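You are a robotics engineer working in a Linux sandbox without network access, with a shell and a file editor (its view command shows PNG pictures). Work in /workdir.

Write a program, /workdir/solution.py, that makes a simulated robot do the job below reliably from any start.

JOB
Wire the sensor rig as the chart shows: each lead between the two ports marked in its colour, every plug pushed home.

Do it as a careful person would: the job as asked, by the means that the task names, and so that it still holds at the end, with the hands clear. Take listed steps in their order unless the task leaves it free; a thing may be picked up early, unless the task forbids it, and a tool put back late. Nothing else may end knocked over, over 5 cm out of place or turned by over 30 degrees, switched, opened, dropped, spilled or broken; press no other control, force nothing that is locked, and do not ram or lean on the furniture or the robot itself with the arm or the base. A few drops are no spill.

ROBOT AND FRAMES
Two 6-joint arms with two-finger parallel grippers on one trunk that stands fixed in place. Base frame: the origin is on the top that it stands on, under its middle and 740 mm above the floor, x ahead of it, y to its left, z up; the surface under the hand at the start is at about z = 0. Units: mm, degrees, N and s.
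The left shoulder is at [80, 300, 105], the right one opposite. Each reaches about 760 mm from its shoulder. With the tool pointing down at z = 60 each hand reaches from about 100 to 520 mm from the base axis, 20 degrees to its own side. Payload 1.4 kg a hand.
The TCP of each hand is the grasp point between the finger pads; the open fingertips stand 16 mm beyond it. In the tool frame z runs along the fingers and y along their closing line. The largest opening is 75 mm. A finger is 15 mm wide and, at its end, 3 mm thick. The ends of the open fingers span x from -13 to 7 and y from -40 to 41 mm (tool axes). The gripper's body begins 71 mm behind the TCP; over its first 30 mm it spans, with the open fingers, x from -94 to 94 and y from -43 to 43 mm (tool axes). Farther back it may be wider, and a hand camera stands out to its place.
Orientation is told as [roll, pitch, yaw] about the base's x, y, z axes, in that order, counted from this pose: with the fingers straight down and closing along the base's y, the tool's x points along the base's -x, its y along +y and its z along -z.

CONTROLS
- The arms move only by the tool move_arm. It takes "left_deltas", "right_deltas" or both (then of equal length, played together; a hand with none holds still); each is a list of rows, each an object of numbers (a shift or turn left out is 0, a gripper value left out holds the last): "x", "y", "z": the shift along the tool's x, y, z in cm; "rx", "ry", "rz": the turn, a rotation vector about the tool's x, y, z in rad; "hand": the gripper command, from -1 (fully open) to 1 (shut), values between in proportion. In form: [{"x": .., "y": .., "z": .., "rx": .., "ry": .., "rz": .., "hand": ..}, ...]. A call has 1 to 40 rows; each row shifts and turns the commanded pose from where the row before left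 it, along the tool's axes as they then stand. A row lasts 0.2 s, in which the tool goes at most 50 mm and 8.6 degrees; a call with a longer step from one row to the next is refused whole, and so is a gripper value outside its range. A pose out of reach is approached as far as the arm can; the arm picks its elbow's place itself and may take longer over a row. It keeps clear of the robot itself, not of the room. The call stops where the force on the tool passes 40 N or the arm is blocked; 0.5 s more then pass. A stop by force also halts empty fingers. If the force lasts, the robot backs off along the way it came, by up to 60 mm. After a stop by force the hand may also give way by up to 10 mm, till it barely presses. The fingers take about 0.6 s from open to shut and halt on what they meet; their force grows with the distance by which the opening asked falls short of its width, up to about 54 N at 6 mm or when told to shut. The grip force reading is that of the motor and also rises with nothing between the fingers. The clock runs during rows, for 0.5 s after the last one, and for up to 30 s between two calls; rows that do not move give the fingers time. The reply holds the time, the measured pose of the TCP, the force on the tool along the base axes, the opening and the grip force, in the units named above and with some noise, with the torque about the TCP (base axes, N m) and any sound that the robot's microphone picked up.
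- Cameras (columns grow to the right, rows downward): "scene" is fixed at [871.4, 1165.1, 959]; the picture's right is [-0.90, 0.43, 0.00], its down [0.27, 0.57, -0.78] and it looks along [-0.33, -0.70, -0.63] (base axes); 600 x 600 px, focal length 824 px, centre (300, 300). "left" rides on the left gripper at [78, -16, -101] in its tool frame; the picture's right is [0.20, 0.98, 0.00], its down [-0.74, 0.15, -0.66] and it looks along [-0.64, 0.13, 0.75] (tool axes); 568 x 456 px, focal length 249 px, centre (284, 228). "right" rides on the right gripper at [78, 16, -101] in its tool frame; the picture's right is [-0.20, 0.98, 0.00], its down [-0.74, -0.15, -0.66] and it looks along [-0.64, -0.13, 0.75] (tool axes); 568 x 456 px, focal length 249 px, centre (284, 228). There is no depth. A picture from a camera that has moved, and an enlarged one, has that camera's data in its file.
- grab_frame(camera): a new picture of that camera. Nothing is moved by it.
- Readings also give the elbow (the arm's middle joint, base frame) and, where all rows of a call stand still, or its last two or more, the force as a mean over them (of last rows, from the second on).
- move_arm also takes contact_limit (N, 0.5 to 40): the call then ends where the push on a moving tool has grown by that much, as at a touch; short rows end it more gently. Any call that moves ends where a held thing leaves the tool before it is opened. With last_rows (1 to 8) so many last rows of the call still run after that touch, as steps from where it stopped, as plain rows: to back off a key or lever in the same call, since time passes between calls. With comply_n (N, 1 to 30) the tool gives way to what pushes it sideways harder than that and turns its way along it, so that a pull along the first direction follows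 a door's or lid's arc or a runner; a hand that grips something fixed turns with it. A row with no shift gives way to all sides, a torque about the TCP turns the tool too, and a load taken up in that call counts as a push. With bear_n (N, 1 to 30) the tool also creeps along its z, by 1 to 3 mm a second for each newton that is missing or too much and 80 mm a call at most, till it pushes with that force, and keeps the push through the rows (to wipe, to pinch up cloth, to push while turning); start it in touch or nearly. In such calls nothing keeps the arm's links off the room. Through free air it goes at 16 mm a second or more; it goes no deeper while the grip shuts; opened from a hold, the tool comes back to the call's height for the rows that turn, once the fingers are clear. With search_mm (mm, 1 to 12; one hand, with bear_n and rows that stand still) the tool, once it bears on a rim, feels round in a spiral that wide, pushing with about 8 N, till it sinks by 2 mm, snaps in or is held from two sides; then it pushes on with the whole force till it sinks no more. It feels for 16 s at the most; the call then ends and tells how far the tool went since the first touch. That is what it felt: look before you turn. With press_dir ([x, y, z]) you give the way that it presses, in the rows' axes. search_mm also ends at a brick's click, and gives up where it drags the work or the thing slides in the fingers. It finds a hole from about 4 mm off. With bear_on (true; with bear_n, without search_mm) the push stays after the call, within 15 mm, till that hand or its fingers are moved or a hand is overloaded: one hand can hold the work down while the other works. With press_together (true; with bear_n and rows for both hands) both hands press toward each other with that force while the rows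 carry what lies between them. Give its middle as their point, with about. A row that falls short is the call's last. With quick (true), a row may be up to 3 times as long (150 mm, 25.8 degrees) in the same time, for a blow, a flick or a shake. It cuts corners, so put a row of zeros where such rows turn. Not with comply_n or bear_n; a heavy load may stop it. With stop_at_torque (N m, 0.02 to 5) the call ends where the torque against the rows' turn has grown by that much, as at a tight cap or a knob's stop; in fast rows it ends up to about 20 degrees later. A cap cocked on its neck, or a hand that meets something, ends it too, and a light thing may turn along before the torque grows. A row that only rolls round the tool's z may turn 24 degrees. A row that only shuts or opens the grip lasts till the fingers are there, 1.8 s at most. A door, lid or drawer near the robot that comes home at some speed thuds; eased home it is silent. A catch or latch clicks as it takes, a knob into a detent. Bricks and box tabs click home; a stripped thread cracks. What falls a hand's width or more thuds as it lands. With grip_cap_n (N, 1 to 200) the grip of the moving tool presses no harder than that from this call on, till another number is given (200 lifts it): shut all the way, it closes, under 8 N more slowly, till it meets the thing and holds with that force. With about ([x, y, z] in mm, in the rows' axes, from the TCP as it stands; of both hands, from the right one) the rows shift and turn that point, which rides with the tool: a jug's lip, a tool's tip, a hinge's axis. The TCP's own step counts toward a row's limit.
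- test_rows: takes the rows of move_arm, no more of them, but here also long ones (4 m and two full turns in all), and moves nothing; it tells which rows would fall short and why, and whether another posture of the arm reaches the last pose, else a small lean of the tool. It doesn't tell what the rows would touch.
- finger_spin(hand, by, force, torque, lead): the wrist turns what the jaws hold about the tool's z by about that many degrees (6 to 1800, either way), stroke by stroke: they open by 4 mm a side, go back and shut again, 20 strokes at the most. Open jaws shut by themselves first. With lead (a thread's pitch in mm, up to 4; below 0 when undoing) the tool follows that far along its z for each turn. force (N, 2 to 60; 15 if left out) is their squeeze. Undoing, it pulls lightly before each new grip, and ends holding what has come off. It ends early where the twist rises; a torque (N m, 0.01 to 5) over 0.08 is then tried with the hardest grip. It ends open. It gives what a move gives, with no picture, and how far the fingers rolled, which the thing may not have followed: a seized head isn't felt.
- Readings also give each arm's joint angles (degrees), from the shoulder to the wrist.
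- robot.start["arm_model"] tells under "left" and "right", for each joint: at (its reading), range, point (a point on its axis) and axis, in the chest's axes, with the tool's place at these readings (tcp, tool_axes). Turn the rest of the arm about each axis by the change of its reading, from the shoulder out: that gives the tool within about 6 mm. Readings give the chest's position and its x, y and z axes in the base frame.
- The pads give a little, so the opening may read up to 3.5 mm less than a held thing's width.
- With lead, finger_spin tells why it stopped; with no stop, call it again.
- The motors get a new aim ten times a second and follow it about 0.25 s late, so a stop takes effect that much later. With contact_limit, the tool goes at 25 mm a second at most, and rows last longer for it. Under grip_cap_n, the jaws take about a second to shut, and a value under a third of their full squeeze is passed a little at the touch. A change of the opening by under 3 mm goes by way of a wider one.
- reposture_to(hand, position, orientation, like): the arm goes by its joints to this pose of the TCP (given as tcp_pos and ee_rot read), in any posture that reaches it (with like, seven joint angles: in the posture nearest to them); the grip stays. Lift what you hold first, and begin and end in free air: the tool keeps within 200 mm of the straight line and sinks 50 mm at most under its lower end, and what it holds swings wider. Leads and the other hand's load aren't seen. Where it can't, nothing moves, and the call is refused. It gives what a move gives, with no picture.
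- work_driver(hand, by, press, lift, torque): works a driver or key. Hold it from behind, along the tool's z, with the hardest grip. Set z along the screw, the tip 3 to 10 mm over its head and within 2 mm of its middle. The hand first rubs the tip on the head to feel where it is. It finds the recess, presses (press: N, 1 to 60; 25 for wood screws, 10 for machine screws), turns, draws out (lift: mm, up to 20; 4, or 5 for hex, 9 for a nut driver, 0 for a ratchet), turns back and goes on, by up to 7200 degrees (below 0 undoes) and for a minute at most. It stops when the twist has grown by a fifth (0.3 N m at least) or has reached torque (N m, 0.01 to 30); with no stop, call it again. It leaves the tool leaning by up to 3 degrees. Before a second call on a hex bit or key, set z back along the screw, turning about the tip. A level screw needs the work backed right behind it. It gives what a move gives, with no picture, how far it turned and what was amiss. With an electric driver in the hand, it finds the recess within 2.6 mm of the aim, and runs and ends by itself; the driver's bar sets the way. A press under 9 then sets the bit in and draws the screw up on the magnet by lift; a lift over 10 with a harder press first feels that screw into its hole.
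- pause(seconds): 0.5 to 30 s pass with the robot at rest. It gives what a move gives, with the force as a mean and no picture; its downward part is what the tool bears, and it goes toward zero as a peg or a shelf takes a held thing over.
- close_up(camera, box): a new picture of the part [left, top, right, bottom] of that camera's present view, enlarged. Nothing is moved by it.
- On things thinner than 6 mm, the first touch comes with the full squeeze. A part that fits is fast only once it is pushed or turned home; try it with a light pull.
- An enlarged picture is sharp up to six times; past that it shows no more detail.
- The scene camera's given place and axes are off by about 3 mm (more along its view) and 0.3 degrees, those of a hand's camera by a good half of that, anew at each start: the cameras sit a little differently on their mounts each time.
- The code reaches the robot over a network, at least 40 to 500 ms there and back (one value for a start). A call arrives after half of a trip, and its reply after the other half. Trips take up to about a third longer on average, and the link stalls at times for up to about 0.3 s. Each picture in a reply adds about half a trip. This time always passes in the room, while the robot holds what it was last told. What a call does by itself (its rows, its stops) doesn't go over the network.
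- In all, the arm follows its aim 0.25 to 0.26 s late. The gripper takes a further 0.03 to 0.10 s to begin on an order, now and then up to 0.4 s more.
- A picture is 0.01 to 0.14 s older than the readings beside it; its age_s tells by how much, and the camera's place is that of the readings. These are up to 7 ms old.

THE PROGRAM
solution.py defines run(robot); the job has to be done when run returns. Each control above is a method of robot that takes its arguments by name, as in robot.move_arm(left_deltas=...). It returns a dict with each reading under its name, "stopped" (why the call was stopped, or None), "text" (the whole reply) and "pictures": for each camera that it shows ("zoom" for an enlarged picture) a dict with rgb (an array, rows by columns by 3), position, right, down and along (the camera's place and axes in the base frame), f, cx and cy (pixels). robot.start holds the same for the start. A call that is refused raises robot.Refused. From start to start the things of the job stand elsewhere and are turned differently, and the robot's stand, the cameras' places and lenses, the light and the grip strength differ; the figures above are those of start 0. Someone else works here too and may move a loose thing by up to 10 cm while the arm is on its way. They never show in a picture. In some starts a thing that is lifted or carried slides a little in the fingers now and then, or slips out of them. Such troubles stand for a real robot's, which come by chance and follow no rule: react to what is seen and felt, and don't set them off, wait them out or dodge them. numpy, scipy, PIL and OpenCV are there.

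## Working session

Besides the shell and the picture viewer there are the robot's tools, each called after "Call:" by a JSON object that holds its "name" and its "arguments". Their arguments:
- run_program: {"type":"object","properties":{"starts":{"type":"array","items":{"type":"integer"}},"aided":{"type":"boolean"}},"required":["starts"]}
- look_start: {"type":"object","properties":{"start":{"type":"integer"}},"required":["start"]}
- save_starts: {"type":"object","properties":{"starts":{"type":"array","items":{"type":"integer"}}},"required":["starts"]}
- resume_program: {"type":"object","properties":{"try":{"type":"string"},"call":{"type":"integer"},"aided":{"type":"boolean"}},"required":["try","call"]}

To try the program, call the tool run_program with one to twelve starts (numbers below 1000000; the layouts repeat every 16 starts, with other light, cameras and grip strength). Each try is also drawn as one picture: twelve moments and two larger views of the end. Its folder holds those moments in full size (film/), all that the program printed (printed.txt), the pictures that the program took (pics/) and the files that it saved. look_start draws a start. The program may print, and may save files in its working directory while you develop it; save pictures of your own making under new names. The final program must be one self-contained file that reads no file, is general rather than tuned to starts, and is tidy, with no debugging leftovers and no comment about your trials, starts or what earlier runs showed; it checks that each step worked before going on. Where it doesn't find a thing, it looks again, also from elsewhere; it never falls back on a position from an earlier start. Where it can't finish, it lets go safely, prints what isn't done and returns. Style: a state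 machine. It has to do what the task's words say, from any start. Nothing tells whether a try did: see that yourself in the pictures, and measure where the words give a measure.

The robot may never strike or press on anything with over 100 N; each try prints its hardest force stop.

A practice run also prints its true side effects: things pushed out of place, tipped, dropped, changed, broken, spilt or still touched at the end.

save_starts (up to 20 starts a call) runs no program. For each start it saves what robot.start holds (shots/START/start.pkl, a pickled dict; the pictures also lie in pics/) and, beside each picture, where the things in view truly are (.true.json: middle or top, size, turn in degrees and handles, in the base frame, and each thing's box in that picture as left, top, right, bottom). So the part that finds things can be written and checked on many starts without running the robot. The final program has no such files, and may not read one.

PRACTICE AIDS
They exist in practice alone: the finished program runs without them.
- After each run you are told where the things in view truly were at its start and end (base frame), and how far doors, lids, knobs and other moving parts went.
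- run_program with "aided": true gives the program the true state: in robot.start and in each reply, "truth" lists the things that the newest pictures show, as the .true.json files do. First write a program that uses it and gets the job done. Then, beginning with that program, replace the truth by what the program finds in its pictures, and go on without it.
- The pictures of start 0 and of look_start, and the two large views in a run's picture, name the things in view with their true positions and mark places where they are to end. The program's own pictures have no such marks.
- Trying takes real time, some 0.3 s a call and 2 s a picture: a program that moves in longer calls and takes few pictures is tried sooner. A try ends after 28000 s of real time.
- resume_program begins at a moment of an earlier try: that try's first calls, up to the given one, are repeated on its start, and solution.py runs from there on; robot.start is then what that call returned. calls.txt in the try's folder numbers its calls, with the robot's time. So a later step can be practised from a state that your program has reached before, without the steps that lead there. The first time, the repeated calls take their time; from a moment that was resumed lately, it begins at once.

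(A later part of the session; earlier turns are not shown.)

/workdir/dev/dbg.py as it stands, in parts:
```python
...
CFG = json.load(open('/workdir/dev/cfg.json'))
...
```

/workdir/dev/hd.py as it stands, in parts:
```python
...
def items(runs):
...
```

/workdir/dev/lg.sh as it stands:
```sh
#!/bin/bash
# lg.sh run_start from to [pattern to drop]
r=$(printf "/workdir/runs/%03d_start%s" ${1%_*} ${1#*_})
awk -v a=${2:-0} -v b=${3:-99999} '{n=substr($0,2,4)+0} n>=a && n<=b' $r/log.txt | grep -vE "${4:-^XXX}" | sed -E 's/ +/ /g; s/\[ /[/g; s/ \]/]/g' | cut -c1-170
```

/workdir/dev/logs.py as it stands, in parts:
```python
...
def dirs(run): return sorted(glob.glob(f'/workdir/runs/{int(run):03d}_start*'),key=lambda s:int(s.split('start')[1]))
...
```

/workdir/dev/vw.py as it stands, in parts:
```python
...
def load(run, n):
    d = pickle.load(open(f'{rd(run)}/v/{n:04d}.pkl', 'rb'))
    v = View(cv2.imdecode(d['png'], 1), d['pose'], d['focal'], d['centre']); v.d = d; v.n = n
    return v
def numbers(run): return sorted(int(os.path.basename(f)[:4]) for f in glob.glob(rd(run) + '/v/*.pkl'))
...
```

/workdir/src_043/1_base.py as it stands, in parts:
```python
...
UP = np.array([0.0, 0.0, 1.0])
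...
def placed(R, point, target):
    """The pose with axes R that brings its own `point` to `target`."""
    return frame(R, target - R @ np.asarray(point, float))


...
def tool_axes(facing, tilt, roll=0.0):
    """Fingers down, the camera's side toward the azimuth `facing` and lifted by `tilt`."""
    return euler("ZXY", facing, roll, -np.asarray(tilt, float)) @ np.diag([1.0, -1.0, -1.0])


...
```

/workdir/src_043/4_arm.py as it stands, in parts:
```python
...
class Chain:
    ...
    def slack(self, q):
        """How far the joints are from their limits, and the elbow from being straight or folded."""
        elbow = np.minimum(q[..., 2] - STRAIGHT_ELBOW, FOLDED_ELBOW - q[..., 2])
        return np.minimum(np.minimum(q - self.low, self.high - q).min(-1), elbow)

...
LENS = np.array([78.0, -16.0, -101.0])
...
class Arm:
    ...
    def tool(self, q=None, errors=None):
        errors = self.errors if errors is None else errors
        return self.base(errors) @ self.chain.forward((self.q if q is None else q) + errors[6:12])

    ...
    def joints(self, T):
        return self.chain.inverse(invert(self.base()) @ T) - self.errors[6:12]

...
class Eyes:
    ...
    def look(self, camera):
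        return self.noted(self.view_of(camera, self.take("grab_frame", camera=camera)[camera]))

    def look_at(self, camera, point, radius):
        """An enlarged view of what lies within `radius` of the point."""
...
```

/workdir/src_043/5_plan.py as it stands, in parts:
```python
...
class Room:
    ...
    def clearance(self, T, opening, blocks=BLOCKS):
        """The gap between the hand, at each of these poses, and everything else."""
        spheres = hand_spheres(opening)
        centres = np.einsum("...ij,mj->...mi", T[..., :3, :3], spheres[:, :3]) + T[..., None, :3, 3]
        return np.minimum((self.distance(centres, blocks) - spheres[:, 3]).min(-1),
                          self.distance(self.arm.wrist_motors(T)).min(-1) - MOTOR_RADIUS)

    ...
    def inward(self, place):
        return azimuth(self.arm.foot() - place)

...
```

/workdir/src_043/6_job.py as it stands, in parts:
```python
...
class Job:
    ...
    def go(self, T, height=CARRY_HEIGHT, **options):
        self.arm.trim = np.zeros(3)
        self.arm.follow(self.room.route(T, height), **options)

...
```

View /workdir/v/a.png

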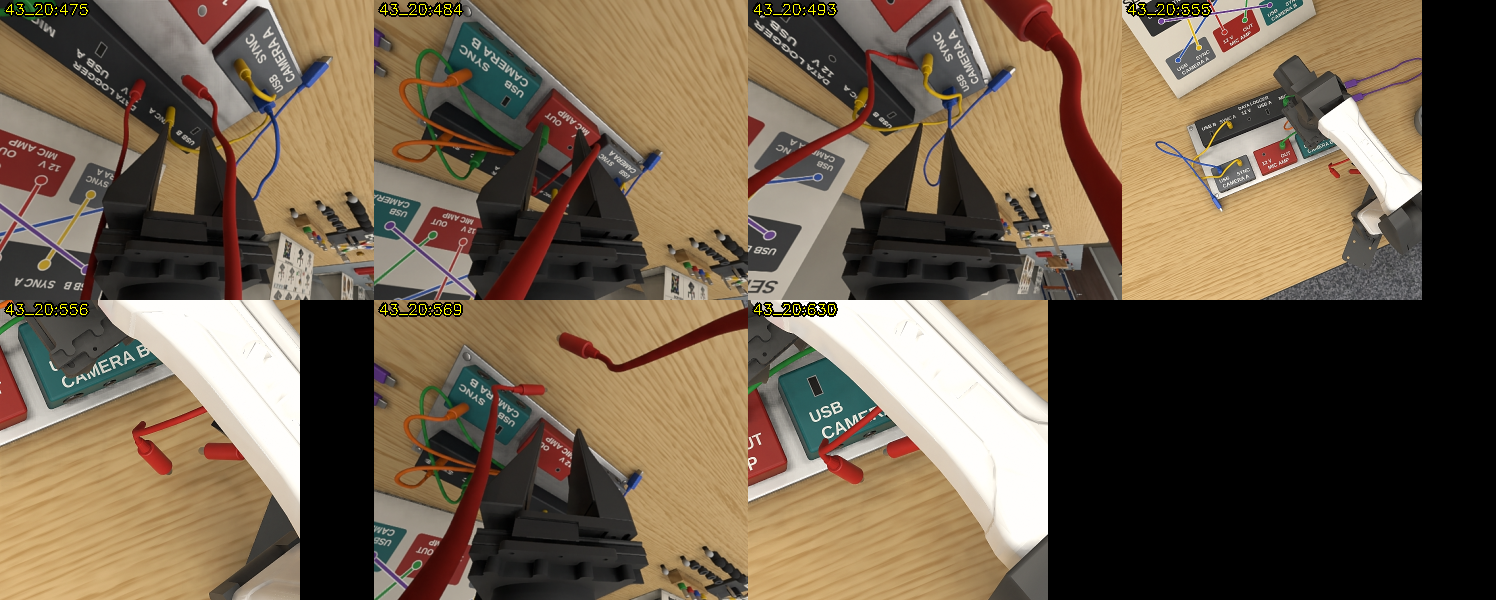

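```bash
cd /workdir/dev && cat logs.py; cat > air.py <<'E'
"""plugs in the air that are not held"""
from vw import *
from logs import *
def scan(dd):
    out={}
    for n in numbers(dd):
        d=pickle.load(open(f'{dd}/v/{n:04d}.pkl','rb')); t=d['truth']
        if not t: continue
        t=t['things'] if isinstance(t,dict) else t
        for x in t:
            if x['name'].endswith(' plug') and 'centre' in x:
                col=x['name'].split()[0]
                if x['centre'][2]>75 and not (d['held'] is not None and col==d['colour']):
                    out.setdefault(col,[]).append((n,int(x['centre'][2])))
    return dd[-11:]+' '+' | '.join(f'{c} {len(v)}x {v[0]}..{v[-1]}' for c,v in out.items())
from multiprocessing import Pool
for r in Pool(2).map(scan,[d for run in sys.argv[1:] for d in dirs(run)]): print(r.strip())
E
ls ../runs | cut -c1-3 | uniq -c | tail -18 | tr '\n' ' '; python3 air.py 040 041 042 043 | grep x
```

```text
import sys,re,glob,collections,numpy as np
def dirs(run): return sorted(glob.glob(f'/workdir/runs/{int(run):03d}_start*'),key=lambda s:int(s.split('start')[1]))
def states(d):
    S=[]
    for l in open(d+'/log.txt'):
        m=re.match(r'\[\s*(\d+)\s+([\d.]+)\] (.*)',l)
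        if not m: continue
        r=re.sub(r'\s+',' ',m[3]).replace('[ ','[').replace(' ]',']').strip()
        if r.startswith('STATE'): S.append(dict(name=r.split()[1],colour=r.split()[2],port=r.split()[3],n=int(m[1]),t=float(m[2]),text=''))
        elif S: S[-1]['text']+=r+'\n'
    return S
      1 027       1 028       4 029       6 030      12 031       1 032      12 033       1 034       1 035       1 036       8 037       1 038      10 039      10 040       2 041       8 042      12 043       4 044 /040_start1 yellow 2x (497, 166)..(502, 156)
/042_start8 red 1x (172, 203)..(172, 203)
043_start14 red 24x (133, 137)..(165, 186)
043_start20 red 160x (451, 240)..(694, 96)
043_start25 yellow 9x (467, 230)..(475, 230)
```

```bash
cd /workdir/dev && ./lg.sh 43_20 436 476 'drift|stands|  port |spots' ; python3 vw.py 4 300 43_20:428-440,657-700
```

```text
[436 717.7] seek (24.0, 5.0) False tip [-10.9 9. -5.5]
[437 719.7] STOPPED row 7: the force on the tool changed by as much as was asked
[437 719.7] press (12.0,) None tip [-13.1 8.2 -3.5]
[438 720.7] move [-120.5 -41.9 100.1] az 3 el -40 roll -4 err [0.3 -0.4 -7.6] 0.9deg o 15.50 tip [-144.2 -41.5 47.5]
[438 720.7] STATE line_up blue 6
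[439 722.0] move [-112.9 -46.8 103.1] az 0 el -33 roll -0 err [-0.3 -0.5 -6.1] 0.6deg o 15.50 tip [-131.9 -49.4 49.6]
[440 722.0] held v440 q 1.00 phi 33>28.9 c [-3.5 1.9 30.4] tip [8.1 1.9 51.4] o 15.50 (0.7s) sc 47 T dz -3.8 dxy [-3. -4.] tilt 3.5/6
[440 722.0] STATE touch blue 6
[441 725.0] move [-114.3 -37.1 80.8] az 0 el -29 roll -0 err [-0.9 0.8 3.5] 0.3deg o 15.50 tip [-132.9 -37.9 35.4]
[442 727.1] move [-119.5 -47.7 89.1] az 0 el -29 roll -0 err [0.6 0.9 -5.] 1.0deg o 15.50 tip [-130.8 -47.6 38.7]
[443 728.0] move [-119.5 -47.7 89.1] az 0 el -29 roll -0 err [0.8 0.5 -3.6] 1.0deg o 15.50 tip [-130.5 -48.2 40.1]
[444 728.9] move [-119.5 -47.7 89.1] az 0 el -29 roll -0 err [0.3 0. -1.5] 1.0deg o 15.50 tip [-130.9 -48.7 42.2]
[445 729.7] move [-119.5 -47.7 89.1] az 0 el -29 roll -0 err [-0.2 0.3 -1.3] 1.0deg o 15.50 tip [-131.4 -48.4 42.4]
[445 729.7] STATE push blue 6
[446 733.7] heard snap
[446 733.7] STOPPED row 1: it sank and bears again, or is held from two sides
[446 733.7] seek (24.0, 5.0) True tip [0.4 1.2 -9.5]
[446 733.7] STATE release blue 6
[447 734.8] grip 29.50 None -> 29.90
[448 736.0] move [-118.6 -47.9 145.4] az 0 el -30 roll -2 err [-0.5 -1. -4.8] 0.5deg o 29.90 tip [-132. -49. 95.5]
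[448 736.0] STATE choose blue 6
[449 736.0] STATE inspect blue 6
[450 739.7] move [-250.2 -241.8 136.2] az -8 el -5 roll -0 err [0.7 1. -1.9] 0.2deg o 29.90 
[460 748.4] move [54.7 -100.9 199.5] az -65 el -30 roll -0 err [-0.5 1.4 -2.4] 0.4deg o 29.90 
[469 755.5] move [13.7 -49.4 199.5] az -123 el -30 roll 0 err [-0.4 0.7 -2.5] 0.4deg o 29.90 
[470 755.5] STATE choose blue 6
[471 755.5] STATE search red 8
[473 755.5] loose v473 q 0.45 [-74.2 -122.4 10.] az 177 el -9 roll -0 (0.4s) T dz -47.0 dxy [-48. -170.] tilt 81.1/3
[474 761.3] move [-64.9 11.5 136.2] az -56 el -5 roll -0 err [-1.3 0.9 -3.7] 0.4deg o 29.90 
[476 761.3] loose v476 q 0.20 [-180.8 30.7 6.1] az -6 el -1 roll 0 (0.5s) T dz -66.9 dxy [-125. 42.] tilt 89.3/31
```

```bash
cd /workdir/dev && ./sm.sh 43_14 100 175 -t | cut -c1-420; ./sm.sh 43_25 425 490 -t | cut -c1-420; python3 vw.py 5 280 43_14:116,118,120,122,125,127,130,132,133,134 43_25:449-467 43_20:428,430,440,449 ; python3 -c "
from vw import *
print([n for n in numbers('43_14') if 100<n<170]); print([n for n in numbers('43_25') if 425<n<490])"
```

```text
seek[2.7 3.2 -2.4] press[2.8 1.4 0.9] @104LINE_UP H106:5>6c-1,21[0.8/1] @106TOUCH *snap* seek[3.2 0.3 -9.5] 
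@115 200s SEARCH red 8 L117:.82(-286,150,6;144) @117PICK L119:.85(-290,152,6;149) @123LAY_DOWN ->(-246,-42;51) @127PICK L129:.51(-276,-68,30;-98 e31) L131:.29(-292,-38,6;-73) 
@131 231s SEARCH red 8 L134:.18(-329,-146,6;10) L135:.17(-351,-149,6;8) L137:.45(-326,-126,6;1) L138:.36(-474,-76,6;65) L139:.37(-455,-58,6;53) L140:.29(-480,-103,6;-107) L153:.17(-250,71,6;-20) L154:.37(-54,117,6;-51) L155:.28(-220,55,50;-15 e-59) L156:.09(-300,90,6;-10) L159:.25(-184,-94,48;-26 e-18) L160:.08(-268,-67,6;-11) L161:.18(-369,-25,6;-25) L162:.18(-421,-0,6;-27) L165:.36(-105,122,6;-50) *thud* L170:.90(2

@426 713s SEARCH blue 3 L428:.96(-260,-93,5;4) L429:.96(-257,-133,5;4) @429PICK L431:.95(-259,-91,5;4) H436:95>99c6,13[94.0/90] W(-153,-66;20,-43) H454:20>24c-8,26[30.6/29] !alt v454 q 1.00 phi 58>24.7 c [-7.7 2.1 25.4] tip [2.3 2.1 47.2] o 16.00 (0.6s) sc 45 T dz -5.6 dxy [-12. 2.] ! @454LINE_UP *pop* H456:24>24c-8,26[0.5/1] @456TOUCH *snap* seek[-0.1 1.1 -9.1] 
 @465INSPECT S2:.45/-0.3 S8:.00/0. S4:.44/-0.1 S9:.40/-1. S7:.00/0. S1:.86/-0.3 S5:.30/0.3 S11:.45/-1.3 S6:.47/-1.1 *thud* S2:.75/-1.3 S8:.19/-0.5 S4:.68/-0.6 S9:.40/-0.5 S5:.61/-0.6 S11:.84/0.3 S6:.85/-1.5 S8:.12/-2. S9:.64/-0.9 S8:.25/0.8 
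@489 791s SEARCH yellow 7
[106, 115, 116, 117, 119, 129, 131, 133, 134, 135, 136, 137, 138, 139, 140, 142, 144, 146, 148, 150, 152, 153, 154, 155, 156, 158, 159, 160, 161, 162, 164, 165, 167, 169]
[426, 427, 428, 429, 431, 436, 454, 456, 465, 467, 468, 469, 470, 471, 472, 473, 474, 475, 477, 478, 479, 480, 481, 482, 483, 485, 486, 488, 489]
```

View /workdir/v/a.png

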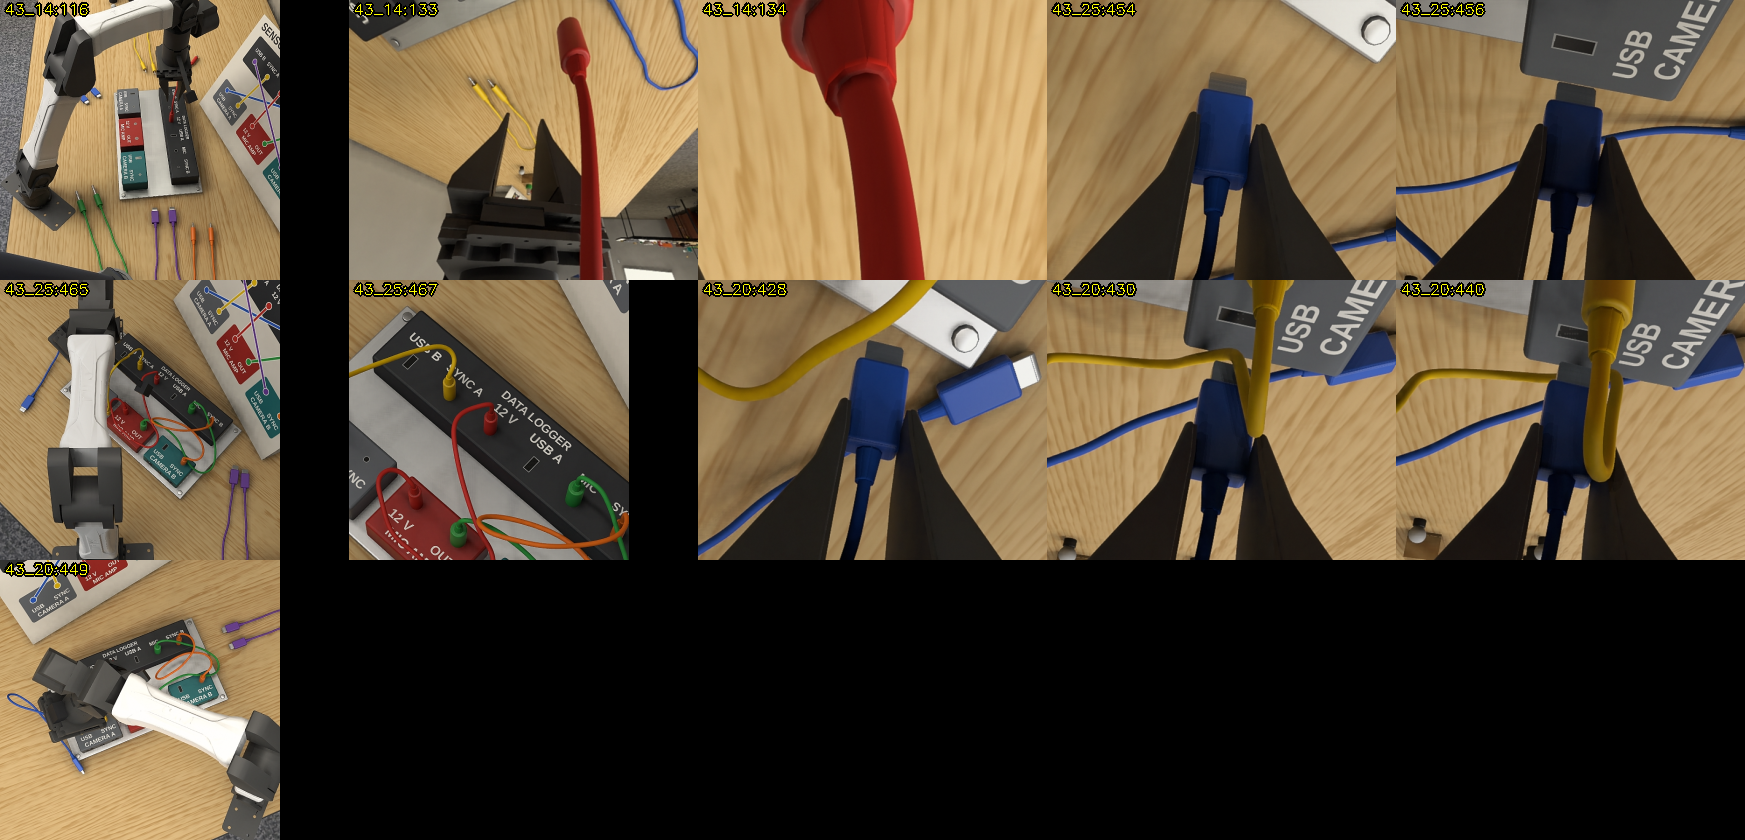

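```bash
cd /workdir/dev && ./lg.sh 43_14 120 170 'drift|stands|  port |spots|loose|grasp' | cut -c1-100; ./lg.sh 43_25 452 488 'drift|stands|  port |spots|loose|held|alt' | cut -c1-100;  ./lg.sh 43_20 680 704 'drift|stands|  port |spots|loose|held|alt' | cut -c1-100; ./lg.sh 40_1 480 510 'drift|stands|  port |spots|loose|held|alt' | cut -c1-100; ls ../runs/043_start14 ../runs/043_start14/film
```

```text
[120 209.3] move [-273. 138.9 14.5] az -43 el -36 roll 0 err [2.2 0.3 3.8] 0.4deg o 28.50 
[121 210.2] move [-273. 138.9 14.5] az -43 el -36 roll 0 err [2. -0.1 3.4] 0.5deg o 28.50 
[122 211.6] grip 0.00 60.00 -> 10.60
[123 212.9] move [-272.9 139. 49.5] az -43 el -36 roll 0 err [0.2 1.5 -3.9] 0.5deg o 10.60 tip [-307
[123 212.9] STATE lay_down red 8
[123 212.9] laydown [-245.6 -42.4 19.4] az 51 el -35 roll 0 (0.4s)
[124 217.3] move [-245.6 -42.4 34.3] az 51 el -35 roll -0 err [0.7 2.9 -1.1] 0.4deg o 10.60 tip [-27
[125 218.4] move [-245.6 -42.4 19.3] az 51 el -35 roll -0 err [0.9 2.4 -0.] 0.4deg o 10.60 tip [-274
[126 219.6] grip 26.00 None -> 25.90
[127 220.7] move [-245.6 -42.3 69.3] az 51 el -35 roll -0 err [1.6 0.3 -7.3] 0.6deg o 25.90 
[127 220.7] STATE pick red 8
[128 227.3] move [-253.4 -50.5 50.1] az -129 el 5 roll 0 err [1.1 0.9 -2.7] 0.4deg o 28.10 
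[130 231.1] move [-268.5 -63.3 70.7] az -99 el 26 roll 9 err [-9.7 10.3 -4.8] 4.1deg o 28.10 
[131 231.1] STATE search red 8
[132 236.3] move [-230.2 -74.4 138.5] az -30 el -15 roll -0 err [0.2 1.4 -4.2] 0.2deg o 28.10 
[141 245.1] move [-240.6 -100. 134.9] az -26 el -10 roll -0 err [-0. 0.8 -6.3] 0.3deg o 28.10 
[143 248.1] move [-235.9 30.8 129.1] az -40 el -20 roll -0 err [0.5 0.4 -6.4] 0.4deg o 28.10 
[145 251.1] move [-335.9 -58.8 125.1] az -25 el -35 roll -0 err [-0.6 1.1 -7.] 0.4deg o 28.10 
[147 254.3] move [-250.2 -241.6 136.3] az -6 el -5 roll -0 err [-0.4 0.4 -4.4] 0.1deg o 28.10 
[149 257.7] move [-102.7 -164.3 135.9] az -26 el 5 roll 0 err [0.9 0. -4.3] 0.3deg o 28.10 
[151 261.0] move [-64.8 11.5 136.3] az -55 el -5 roll -0 err [1.3 2.1 -4.8] 0.4deg o 28.10 
[157 267.4] move [46.3 -128.3 134.2] az -59 el 10 roll 0 err [-0.1 1. -3.2] 0.3deg o 28.10 
[163 273.4] move [79.1 21.8 136.6] az -79 el -0 roll -0 err [-0.4 0.4 -2.9] 0.6deg o 28.10 
[166 277.6] heard thud
[166 277.6] move [262.1 -67.3 134.2] az -119 el 10 roll 0 err [1.1 1.7 -3.4] 0.6deg o 28.10 
[168 280.5] move [256.3 50.8 136.3] az -109 el -5 roll -0 err [0.9 1.2 -4.1] 0.3deg o 28.10 
[170 280.5] STATE pick red 8
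[452 749.0] grip 0.00 60.00 -> 16.00
[453 751.4] move [-207.4 -57.9 71.1] az 20 el 6 roll -3 err [1.2 2. 1.2] 0.4deg o 16.00 tip [-196.3 
[454 751.4] STATE line_up blue 6
[455 755.7] heard pop
[455 755.7] move [-114.5 -46.8 100.] az 0 el -24 roll -0 err [0.9 -0.6 0.9] 0.4deg o 16.00 tip [-131
[456 755.7] STATE touch blue 6
[457 758.6] move [-123.6 -45.5 75.] az 0 el -24 roll -0 err [1.7 1.5 4.6] 0.3deg o 16.00 tip [-139.5
[458 760.0] move [-118.3 -46.1 83.3] az 0 el -24 roll -0 err [-0.1 1.6 -2.1] 0.7deg o 16.00 tip [-13
[459 760.9] move [-118.3 -46.1 83.3] az 0 el -24 roll -0 err [0.4 0.4 -1.8] 0.6deg o 16.00 tip [-130
[460 761.7] move [-118.3 -46.1 83.3] az 0 el -24 roll -0 err [0.5 -0.1 -1.4] 0.7deg o 16.00 tip [-13
[461 762.5] move [-118.3 -46.1 83.3] az 0 el -24 roll -0 err [0.4 -0.2 -1.3] 0.7deg o 16.00 tip [-13
[461 762.5] STATE push blue 6
[462 767.0] heard snap
[462 767.0] seek (24.0, 5.0) True tip [-0.1 1.1 -9.1]
[462 767.0] STATE release blue 6
[463 768.0] grip 30.00 None -> 29.70
[464 769.3] move [-117.7 -46.9 140.7] az -0 el -26 roll -1 err [-1.1 0.4 -5.4] 0.5deg o 29.70 tip [-
[464 769.3] STATE choose blue 6
[465 769.3] STATE inspect blue 6
[466 772.8] move [-238.5 -243.7 134.8] az -9 el -10 roll -0 err [-1.5 0.6 -5.] 0.6deg o 29.70 
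[476 780.9] heard thud
[476 780.9] move [71.6 -108.9 199.5] az -66 el -30 roll -0 err [-1.8 1.3 1.] 0.7deg o 29.70 
[484 786.6] move [-17.9 -130.1 193.9] az -104 el -25 roll 0 err [-0.7 0.3 -1.6] 0.2deg o 29.70 
[487 791.1] move [77.9 -93. 199.5] az -25 el -30 roll -0 err [-0.3 0.7 0.2] 0.5deg o 29.70 
[488 791.1] STATE choose blue 6
[680 1080.6] grasp ('[304.7 -209.9 20.1] az 144 el 14 roll 0', 28.0, 18, True) (0.3s)
[681 1084.9] move [304.7 -209.9 55.] az 144 el 14 roll 0 err [-1.4 -1.1 0.2] 0.6deg o 28.10 
[682 1084.9] STATE search red 8
[683 1086.9] SHORT left hand out of reach, approached as far as the arm can row 2 (row 2: the arm wo
[683 1086.9] STATE back_off red 8
[684 1088.2] move [250.1 -183.4 131.6] az 144 el 14 roll 2 err [-1.8 -1.6 -1.7] 0.2deg o 28.10 
[686 1090.5] grip 30.00 60.00 -> 30.00
[686 1090.5] STATE search red 8
[687 1094.2] move [273. -195.9 136.1] az -144 el -5 roll -0 err [0.7 1.7 -0.3] 0.5deg o 30.00 
[694 1094.2] grasp ('[252.5 -222.3 16.5] az -143 el 15 roll -10', 28.0, 17, True) (0.2s)
[694 1094.2] STATE pick red 8
[694 1094.2] grasp ('[252.5 -222.3 16.5] az -143 el 15 roll -10', 28.0, 17, True) (0.2s)
[695 1102.5] move [248.6 -217.7 50.9] az -143 el 15 roll -10 err [1.9 2. 1.9] 0.4deg o 28.00 
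[696 1102.5] STATE put_aside red 8
[696 1102.5] STATE choose red 8
[697 1102.5] STATE search blue 3
[699 1102.5] grasp ('[-175.2 -99.7 15.] az -80 el 5 roll -10', 26.0, 27, True) (0.2s)
[699 1102.5] STATE pick blue 3
[699 1102.5] grasp ('[-175.2 -99.7 15.] az -80 el 5 roll -10', 26.0, 27, True) (0.2s)
[700 1111.8] move [-181.2 -100.9 49.3] az -80 el 5 roll -10 err [-1.3 1.4 1.1] 0.6deg o 26.10 
[701 1111.8] grasp ('[-182.3 -111. 15.7] az -87 el -7 roll -10', 33.0, 14, True) (0.2s)
[702 1114.4] move [-182.3 -110.9 15.7] az -87 el -7 roll -10 err [-3. 2.1 3.6] 0.6deg o 33.10 
[703 1115.3] move [-182.3 -110.9 15.7] az -87 el -7 roll -10 err [-2.5 2. 3.4] 1.4deg o 33.10 
[704 1116.4] grip 0.00 60.00 -> 16.20
[480 773.4] move [-119.6 -46.8 81.4] az 0 el -5 roll 0 err [-0.1 1.1 -0.3] 0.4deg o 16.10 tip [-131.
[480 773.4] STATE push blue 6
[481 791.5] seek (24.0, 5.0) False tip [1.4 4.8 -1.2]
[482 792.5] STOPPED row 2: the force on the tool changed by as much as was asked
[482 792.5] press (1.0,) None tip [1.1 1.2 0.7]
[483 793.6] move [-117.4 -45.9 97.1] az 0 el -8 roll 1 err [-0.2 0.4 -5.5] 0.1deg o 16.10 tip [-131.
[483 793.6] STATE line_up blue 6
[484 794.7] move [-120.5 -47.6 94.1] az 0 el -5 roll 0 err [1. 3.4 -1.8] 0.7deg o 16.10 tip [-131. -
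[485 794.7] STATE touch blue 6
[486 797.8] move [-118.8 -37.2 73.6] az 0 el -3 roll 0 err [-1.1 2.2 3.8] 0.6deg o 16.10 tip [-133.1
[487 799.9] move [-121.3 -47.7 82.1] az 0 el -3 roll 0 err [0.1 1.9 -2.7] 0.6deg o 16.10 tip [-131.7
[488 800.7] move [-121.3 -47.7 82.1] az 0 el -3 roll 0 err [-0. 1.6 -2.1] 0.6deg o 16.10 tip [-131.9
[489 801.6] move [-121.3 -47.7 82.1] az 0 el -3 roll 0 err [0.1 0.7 -2.] 0.6deg o 16.10 tip [-131.6 
[490 802.5] move [-121.3 -47.7 82.1] az 0 el -3 roll 0 err [-0.5 0.6 0.2] 0.6deg o 16.10 tip [-132.3
[490 802.5] STATE push blue 6
[491 807.4] heard snap
[491 807.4] seek (24.0, 5.0) True tip [0.8 1.1 -9.2]
[491 807.4] STATE release blue 6
[492 808.6] grip 30.10 None -> 30.10
[493 809.9] move [-118.9 -48.3 138.4] az 0 el -6 roll -3 err [-0.6 -0.2 -9.2] 1.1deg o 30.10 tip [-1
[493 809.9] STATE choose blue 6
[493 809.9] STATE search blue 3
[495 809.9] grasp ('[-224.8 -169.1 15.] az -81 el 5 roll 0', 33.0, 0, True) (0.3s)
[495 809.9] STATE pick blue 3
[495 809.9] grasp ('[-224.8 -169.1 15.] az -81 el 5 roll 0', 33.0, 0, True) (0.3s)
[496 815.9] heard pop
[496 815.9] move [-224.8 -169.1 49.9] az -81 el 5 roll -0 err [3.2 0.9 -0.4] 0.5deg o 32.70 
[497 815.9] grasp ('[-225.2 -172. 15.] az -81 el 4 roll 0', 33.0, 0, True) (0.3s)
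[498 818.4] move [-225.2 -172. 14.9] az -81 el 4 roll 0 err [-0.1 0.9 2.4] 0.3deg o 32.70 
[499 819.3] move [-225.2 -172. 14.9] az -81 el 4 roll 0 err [-0.3 0.9 2.3] 0.3deg o 32.70 
[500 820.4] grip 0.00 60.00 -> 16.20
[501 821.7] move [-225.2 -172. 49.9] az -81 el 4 roll 0 err [1.2 -0. -6.9] 0.9deg o 16.20 tip [-218.
[502 821.7] STATE turn blue 3
[502 821.7] stroke ((-153, -66, 0), 3, 35, '[-181.9 -71.3 43.7] az 20 el -25 roll 0') (0.7s)
[503 827.5] heard thud
[503 827.5] move [-243. -93.6 72.8] az 20 el -25 roll 0 err [1.9 -1.7 -3.8] 0.7deg o 16.20 tip [-222
[504 829.2] move [-181.9 -71.3 43.6] az 20 el -25 roll 0 err [0.7 -1. -5.1] 0.8deg o 16.20 tip [-162
[505 830.0] move [-181.9 -71.3 43.6] az 20 el -25 roll 0 err [2. -0.8 -4.5] 1.0deg o 16.20 tip [-160
[506 830.9] move [-181.9 -71.3 43.6] az 20 el -25 roll 0 err [-0.2 0. 1.5] 0.8deg o 16.20 tip [-162.
[507 832.3] grip 0.00 9.00 -> 16.40
[508 834.2] move [-165.7 -68.5 46.4] az 20 el -25 roll 0 err [-7.3 -1.2 2.9] 0.6deg LEAN o 16.40 tip
[509 835.3] move [-165.7 -68.5 46.4] az 20 el -25 roll 0 err [-5.2 -0.3 4.9] 1.7deg LEAN o 16.40 tip
[510 836.1] move [-165.7 -68.5 46.4] az 20 el -25 roll 0 err [-4.4 0.3 4.3] 1.6deg LEAN o 16.40 tip 
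../runs/043_start14:
calls.txt
film
film.png
film_0115.jpg
film_0208.jpg
film_0244.jpg
film_0337.jpg
film_0379.jpg
film_0470.jpg
film_0519.jpg
film_0592.jpg
film_0654.jpg
film_0693.jpg
film_0731.jpg
film_0768.jpg
film_0790.jpg
log.txt
moves.pkl
pics
printed.txt
solution.py
st
start.pkl
v

../runs/043_start14/film:
00_0s.png
01_47s.png
02_95s.png
03_141s.png
04_209s.png
05_304s.png
06_468s.png
07_652s.png
08_807s.png
09_947s.png
10_1180s.png
11_1347s.png
```

```bash
cd /workdir && sed -n 128,136p runs/043_start14/calls.txt | cut -c1-140; cat mk.sh; ls dev; cat dev/ed.py; cat > dev/exp_shake.py <<'E'
def shot(tag):
    q = arm.q
    a = job.eyes.look_at('scene', arm.tool()[:3, 3] * [1, 1, 0.7], 230).rgb; b = job.eyes.look('left').rgb
    arm.q = q
    IMS.append(np.vstack([cv2.resize(a, (380, 380), interpolation=cv2.INTER_AREA), cv2.resize(b, (380, 305), interpolation=cv2.INTER_AREA)]))
    cv2.putText(IMS[-1], tag, (4, 16), 0, 0.6, (255, 255, 0), 2); cv2.imwrite('shots.png', np.hstack(IMS)[..., ::-1])
IMS = []
shot('start')
place = np.array(CFG.get('place', [-240., -40, 0]))
for tilt in CFG.get('tilts', (-60, -90, -120)):
    T = placed(tool_axes(job.room.inward(place), tilt), LENS, place + CFG.get('h', 170) * UP)
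    print(tilt, job.room.slack(T), job.room.clearance(T, 30.0), arm.joints(T))
    job.go(T, 130.0, rest=3); shot(str(tilt))
print(job.sounds)
E
./mk.sh '{"resume": ["runs/043_start14", 132], "exp": "exp_shake.py"}'
```

```text
128 227.3 s move_arm
129 227.5 s close_up
130 231.1 s move_arm
131 231.3 s close_up
132 236.3 s move_arm
133 236.5 s grab_frame
134 237.0 s close_up
135 237.7 s close_up
136 238.5 s close_up
#!/bin/bash
# mk.sh '<json cfg>'  : development build ;  mk.sh final : the final file
cd /workdir
if [ "$1" = final ]; then cat src/[0-9]*.py > solution.py; else echo "${1:-{\}}" > dev/cfg.json; cat src/[0-9]*.py dev/dbg.py > solution.py; fi
python3 -m py_compile solution.py && echo built
T0.png
air.py
an.py
cfg.json
dbg.py
e.py
e1.py
e2.py
e3.py
e4.py
e5.py
e6.py
e7.py
ed.py
exp_sweep.py
gen_cal.py
hb.pkl
hb.py
hb_a.pkl
hd.py
hq.py
hv.py
hz.py
kin.py
lg.sh
lib.py
lib2.py
logs.py
pf.py
pk.py
po.pkl
po.py
pp.py
probe.py
pu.py
pushes.py
rig0.pkl
rigs.pkl
rise.py
sb.pkl
sb.py
sb_r.pkl
seat.py
sm.sh
snap.py
stats.py
sv.py
t1.py
t_a.py
t_base.py
t_cal.py
t_cal2.py
t_chart.py
t_d.py
t_f.py
t_h.py
t_k.py
t_m.py
t_o.py
t_p.py
t_plug.py
t_q.py
t_q2.py
t_r.py
t_reach.py
t_rig.py
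t_s.py
t_two.py
tu.py
vw.py
x1.py
x2.py
x3.py
x4.py
x5.py
def sub(f,a,b,n=1):
    f={'B':'1_base','V':'2_view','P':'3_plug','A':'4_arm','R':'5_plan','J':'6_job'}.get(f,f); f=f if '/' in f else f'/workdir/src/{f}.py'
    s=open(f).read(); assert s.count(a)>=1,(f,a); open(f,'w').write(s.replace(a,b) if n==0 else s.replace(a,b,n))
def cut(f,a,b,new):
    f={'B':'1_base','V':'2_view','P':'3_plug','A':'4_arm','R':'5_plan','J':'6_job'}.get(f,f); f=f if '/' in f else f'/workdir/src/{f}.py'
    s=open(f).read(); i=s.index(a); k=s.index(b,i) if b else len(s); open(f,'w').write(s[:i]+new+s[k:])
built
```

Call:
{"name": "resume_program", "arguments": {"try": "043_start14", "call": 132, "aided": true}}

```text
start 14: the program ran to its end; ended at 252 s after 11 calls; force stops 0; side effects: none; picture: runs/045_start14/film.png
truly, at the start (base frame, mm): blue lead middle [399.0, 549.0, 3.0]; blue plug middle [353.0, 441.0, 5.0], turned -14.0 degrees; blue plug middle [391.0, 431.0, 5.0], turned -14.0 degrees; yellow lead middle [643.0, 465.0, 3.0]; yellow plug middle [552.0, 387.0, 6.0], turned -40.0 degrees; yellow plug middle [583.0, 361.0, 6.0], turned -40.0 degrees; red lead middle [694.0, 326.0, 3.0]; red plug middle [632.0, 226.0, 6.0], turned -22.0 degrees; red plug middle [669.0, 211.0, 6.0], turned -22.0 degrees; green lead middle [72.0, 84.0, 3.0]; green plug middle [112.0, 206.0, 7.0], turned -27.0 degrees; green plug middle [148.0, 187.0, 7.0], turned -27.0 degrees; purple lead middle [122.0, -45.0, 3.0]; purple plug middle [195.0, 47.0, 5.0], turned -48.0 degrees; purple plug middle [222.0, 17.0, 5.0], turned -48.0 degrees; orange lead middle [138.0, -132.0, 3.0]
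truly, at the end (base frame, mm): blue lead middle [399.0, 549.0, 3.0]; blue plug middle [353.0, 441.0, 5.0], turned -14.0 degrees; blue plug middle [391.0, 431.0, 5.0], turned -14.0 degrees; yellow lead middle [643.0, 465.0, 3.0]; yellow plug middle [552.0, 387.0, 6.0], turned -40.0 degrees; yellow plug middle [583.0, 361.0, 6.0], turned -40.0 degrees; red lead middle [723.0, 315.0, 3.0]; red plug middle [613.0, 248.0, 6.0], turned -50.0 degrees; red plug middle [687.0, 204.0, 6.0], turned -36.0 degrees; green lead middle [72.0, 84.0, 3.0]; green plug middle [112.0, 206.0, 7.0], turned -27.0 degrees; green plug middle [148.0, 187.0, 7.0], turned -27.0 degrees; purple lead middle [122.0, -45.0, 3.0]; purple plug middle [195.0, 47.0, 5.0], turned -48.0 degrees; purple plug middle [222.0, 17.0, 5.0], turned -48.0 degrees; orange lead middle [138.0, -132.0, 3.0]
-60 42.327011314092616 135.42570121306792 [-13.9  27.4  74.3  15.4  88.4   1.6]
-90 32.93581366944285 135.42570121306792 [-14.3  11.6 108.1 -32.5  87.5   2.4]
-120 3.4400707029416964 120.54400100344199 [-14.7  12.2 129.5 -84.6  87.2   3.7]
['', '', '', '', '', '', '', '', '', '', '']
```

```bash
cd /workdir/dev && ./lg.sh 43_17 311 397 'drift|stands|  port |spots|STATE' | cut -c1-135 | head -60; python3 vw.py 4 300 43_17:313,323,343,373
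```

```text
[311 527.5] loose v311 q 0.73 [-189.1 51.4 7.5] az 111 el -7 roll 0 (0.4s) T dz 1.3 dxy [-13. 2.] tilt 82.5/90
[311 527.5] grasp ('[-185.4 41.8 21.] az 76 el 14 roll 4', 27.0, 42, True) (0.3s)
[311 527.5] grasp ('[-185.4 41.8 21.] az 76 el 14 roll 4', 27.0, 42, True) (0.2s)
[312 535.0] move [-188. 42.5 55.9] az 76 el 14 roll 4 err [-1.3 -0.7 0.] 0.1deg o 26.80 
[313 535.0] loose v313 q 0.90 [-192.3 57.4 5.8] az 105 el -0 roll 0 (0.2s) T dz -0.2 dxy [-16. 8.] tilt 89.5/90
[313 535.0] grasp ('[-189.6 45. 18.4] az 69 el 25 roll 0', 20.0, 53, True) (0.2s)
[314 537.7] move [-189.6 45. 18.5] az 69 el 25 roll 0 err [-3.1 1.6 5.3] 0.9deg o 19.60 
[315 538.8] move [-189.6 45. 18.5] az 69 el 25 roll 0 err [-2.8 1.8 4.8] 1.4deg o 20.00 
[316 539.9] grip 0.00 60.00 -> 0.20
[317 541.0] grip 20.00 None -> 19.80
[318 541.9] move [-189.8 45. 53.5] az 69 el 25 roll 0 err [3.1 -1.4 -10.2] 1.1deg o 19.70 
[319 547.4] move [-158.1 18.9 136.7] az -46 el -20 roll -0 err [0.2 -0.6 -4.2] 0.9deg o 19.70 
[321 547.4] loose v321 q 0.96 [-183.2 56.6 6.3] az 95 el 1 roll 0 (0.2s) T dz 0.4 dxy [-16. 7.] tilt 91.1/90
[321 547.4] grasp ('[-183. 36.8 15.6] az -81 el -21 roll -10', 27.0, 74, False) (0.4s)
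[321 547.4] grasp ('[-183. 36.8 15.6] az -81 el -21 roll -10', 27.0, 74, False) (0.4s)
[322 552.6] move [-189. 36.3 50.1] az -81 el -21 roll -10 err [-0.9 -2.1 -0.6] 0.5deg o 27.20 
[323 552.6] loose v323 q 0.90 [-184.3 58.5 5.9] az 96 el 2 roll 0 (0.1s) T dz -0.0 dxy [-17. 9.] tilt 92.0/90
[323 552.6] grasp ('[-183.8 38.6 14.9] az -80 el -22 roll -10', 27.0, 78, False) (0.3s)
[324 555.2] move [-183.8 38.7 14.9] az -80 el -22 roll -10 err [-3.8 -0.1 6.8] 0.7deg o 27.20 
[325 556.1] move [-183.8 38.7 14.9] az -80 el -22 roll -10 err [-3.5 -0.4 7.1] 1.3deg o 27.20 
[326 557.2] move [-183.8 38.7 6.9] az -80 el -22 roll -10 err [-3.6 -0.8 14.7] 1.4deg o 26.90 
[327 558.3] grip 55.00 None -> 54.80
[328 559.5] move [-189.8 38. 49.4] az -80 el -22 roll -10 err [3.5 -0.3 -8.2] 0.8deg o 54.80 
[329 561.2] move [-183.8 38.7 14.9] az -80 el -22 roll -10 err [-0.6 -0.1 6.8] 1.0deg o 27.20 
[330 562.1] move [-183.8 38.7 14.9] az -80 el -22 roll -10 err [-0.7 -0. 6.8] 1.0deg o 27.20 
[331 563.2] move [-183.8 38.7 6.9] az -80 el -22 roll -10 err [-0.6 -0.3 14.6] 1.4deg o 27.30 
[332 564.3] grip 55.00 None -> 54.20
[333 565.4] move [-189.8 38. 49.4] az -80 el -22 roll -10 err [4.6 -0.6 -8.8] 1.3deg o 55.20 
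[334 567.1] move [-183.8 38.7 14.9] az -80 el -22 roll -10 err [-0.1 -0.9 6.8] 0.7deg o 27.50 
[335 568.0] move [-183.8 38.7 14.9] az -80 el -22 roll -10 err [-0.1 -0.9 6.8] 0.7deg o 27.50 
[336 569.2] grip 0.00 60.00 -> 0.00
[337 570.2] grip 27.00 None -> 27.10
[338 571.2] move [-189.8 38. 49.4] az -80 el -22 roll -10 err [2.1 -0.8 -9.1] 0.7deg o 27.10 
[339 574.6] move [-152.7 23.6 135.5] az -47 el -20 roll -0 err [0.3 -0.5 -2.5] 0.5deg o 27.10 
[341 574.6] loose v341 q 0.92 [-183.3 59.6 6.4] az 96 el 2 roll 0 (0.1s) T dz 1.5 dxy [-16. 6.] tilt 91.7/90
[341 574.6] grasp ('[-184.2 53.1 17.9] az 74 el 20 roll 8', 27.0, 83, True) (0.3s)
[341 574.6] grasp ('[-184.2 53.1 17.9] az 74 el 20 roll 8', 27.0, 83, True) (0.3s)
[342 581.4] move [-189.1 54.7 52.6] az 74 el 20 roll 8 err [-0.3 0.5 -0.4] 0.3deg o 27.10 
[343 581.4] loose v343 q 0.87 [-184.2 61.6 6.3] az 97 el -1 roll -0 (0.1s) T dz 1.2 dxy [-17. 8.] tilt 89.4/90
[343 581.4] grasp ('[-185.1 55.5 18.] az 76 el 18 roll 9', 27.0, 81, True) (0.2s)
[344 583.8] move [-185.1 55.6 18.] az 76 el 18 roll 9 err [-0.6 -0.4 4.3] 0.3deg o 27.10 
[345 584.7] move [-185.1 55.6 18.] az 76 el 18 roll 9 err [-0.6 -0.4 4.4] 0.5deg o 27.10 
[346 586.0] grip 0.00 60.00 -> 0.10
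[347 587.2] grip 27.00 None -> 27.10
[348 588.1] move [-190.6 57.3 52.5] az 76 el 18 roll 9 err [-1.4 0.4 -2.1] 0.7deg o 27.10 
[349 593.8] move [-153. 26.5 135.6] az -47 el -20 roll -0 err [-0.1 -0.1 -2.] 0.4deg o 27.10 
[351 593.8] loose v351 q 0.94 [-181.2 61.9 6.4] az 93 el 2 roll 0 (0.1s) T dz 1.4 dxy [-16. 7.] tilt 91.8/90
[351 593.8] grasp ('[-178.9 47.9 15.5] az -59 el -17 roll -10', 27.0, 104, False) (0.6s)
[351 593.8] grasp ('[-178.9 47.9 15.5] az -59 el -17 roll -10', 27.0, 104, False) (0.6s)
[352 598.7] move [-184.3 45.1 50.1] az -59 el -17 roll -10 err [-0. -0.5 0.3] 0.2deg o 27.10 
[353 598.7] loose v353 q 0.89 [-181.6 63.3 6.1] az 94 el 2 roll 0 (0.2s) T dz 1.2 dxy [-16. 8.] tilt 91.9/90
[353 598.7] grasp ('[-179.1 49.2 15.2] az -59 el -17 roll -10', 27.0, 105, False) (0.7s)
[354 601.8] move [-179.1 49.2 15.3] az -59 el -17 roll -10 err [-2. -0.7 6.6] 0.5deg o 27.10 
[355 602.7] move [-179.1 49.2 15.3] az -59 el -17 roll -10 err [-1.7 -0.8 6.4] 0.7deg o 27.10 
[356 603.8] move [-179.1 49.2 7.3] az -59 el -17 roll -10 err [-1.6 -0.9 14.2] 0.8deg o 27.10 
[357 604.9] grip 55.00 None -> 54.40
[358 606.0] move [-184.4 46.4 49.8] az -59 el -17 roll -10 err [1.6 -1.3 -7.4] 0.8deg o 54.80 
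[359 607.7] move [-179.1 49.2 15.3] az -59 el -17 roll -10 err [-2. -0.7 6.5] 0.5deg o 27.00 
[360 608.6] move [-179.1 49.2 15.3] az -59 el -17 roll -10 err [-1.7 -0.6 6.6] 0.9deg o 27.00 
[361 609.7] move [-179.1 49.2 7.3] az -59 el -17 roll -10 err [-1.6 -1. 14.2] 1.4deg o 27.00 
```

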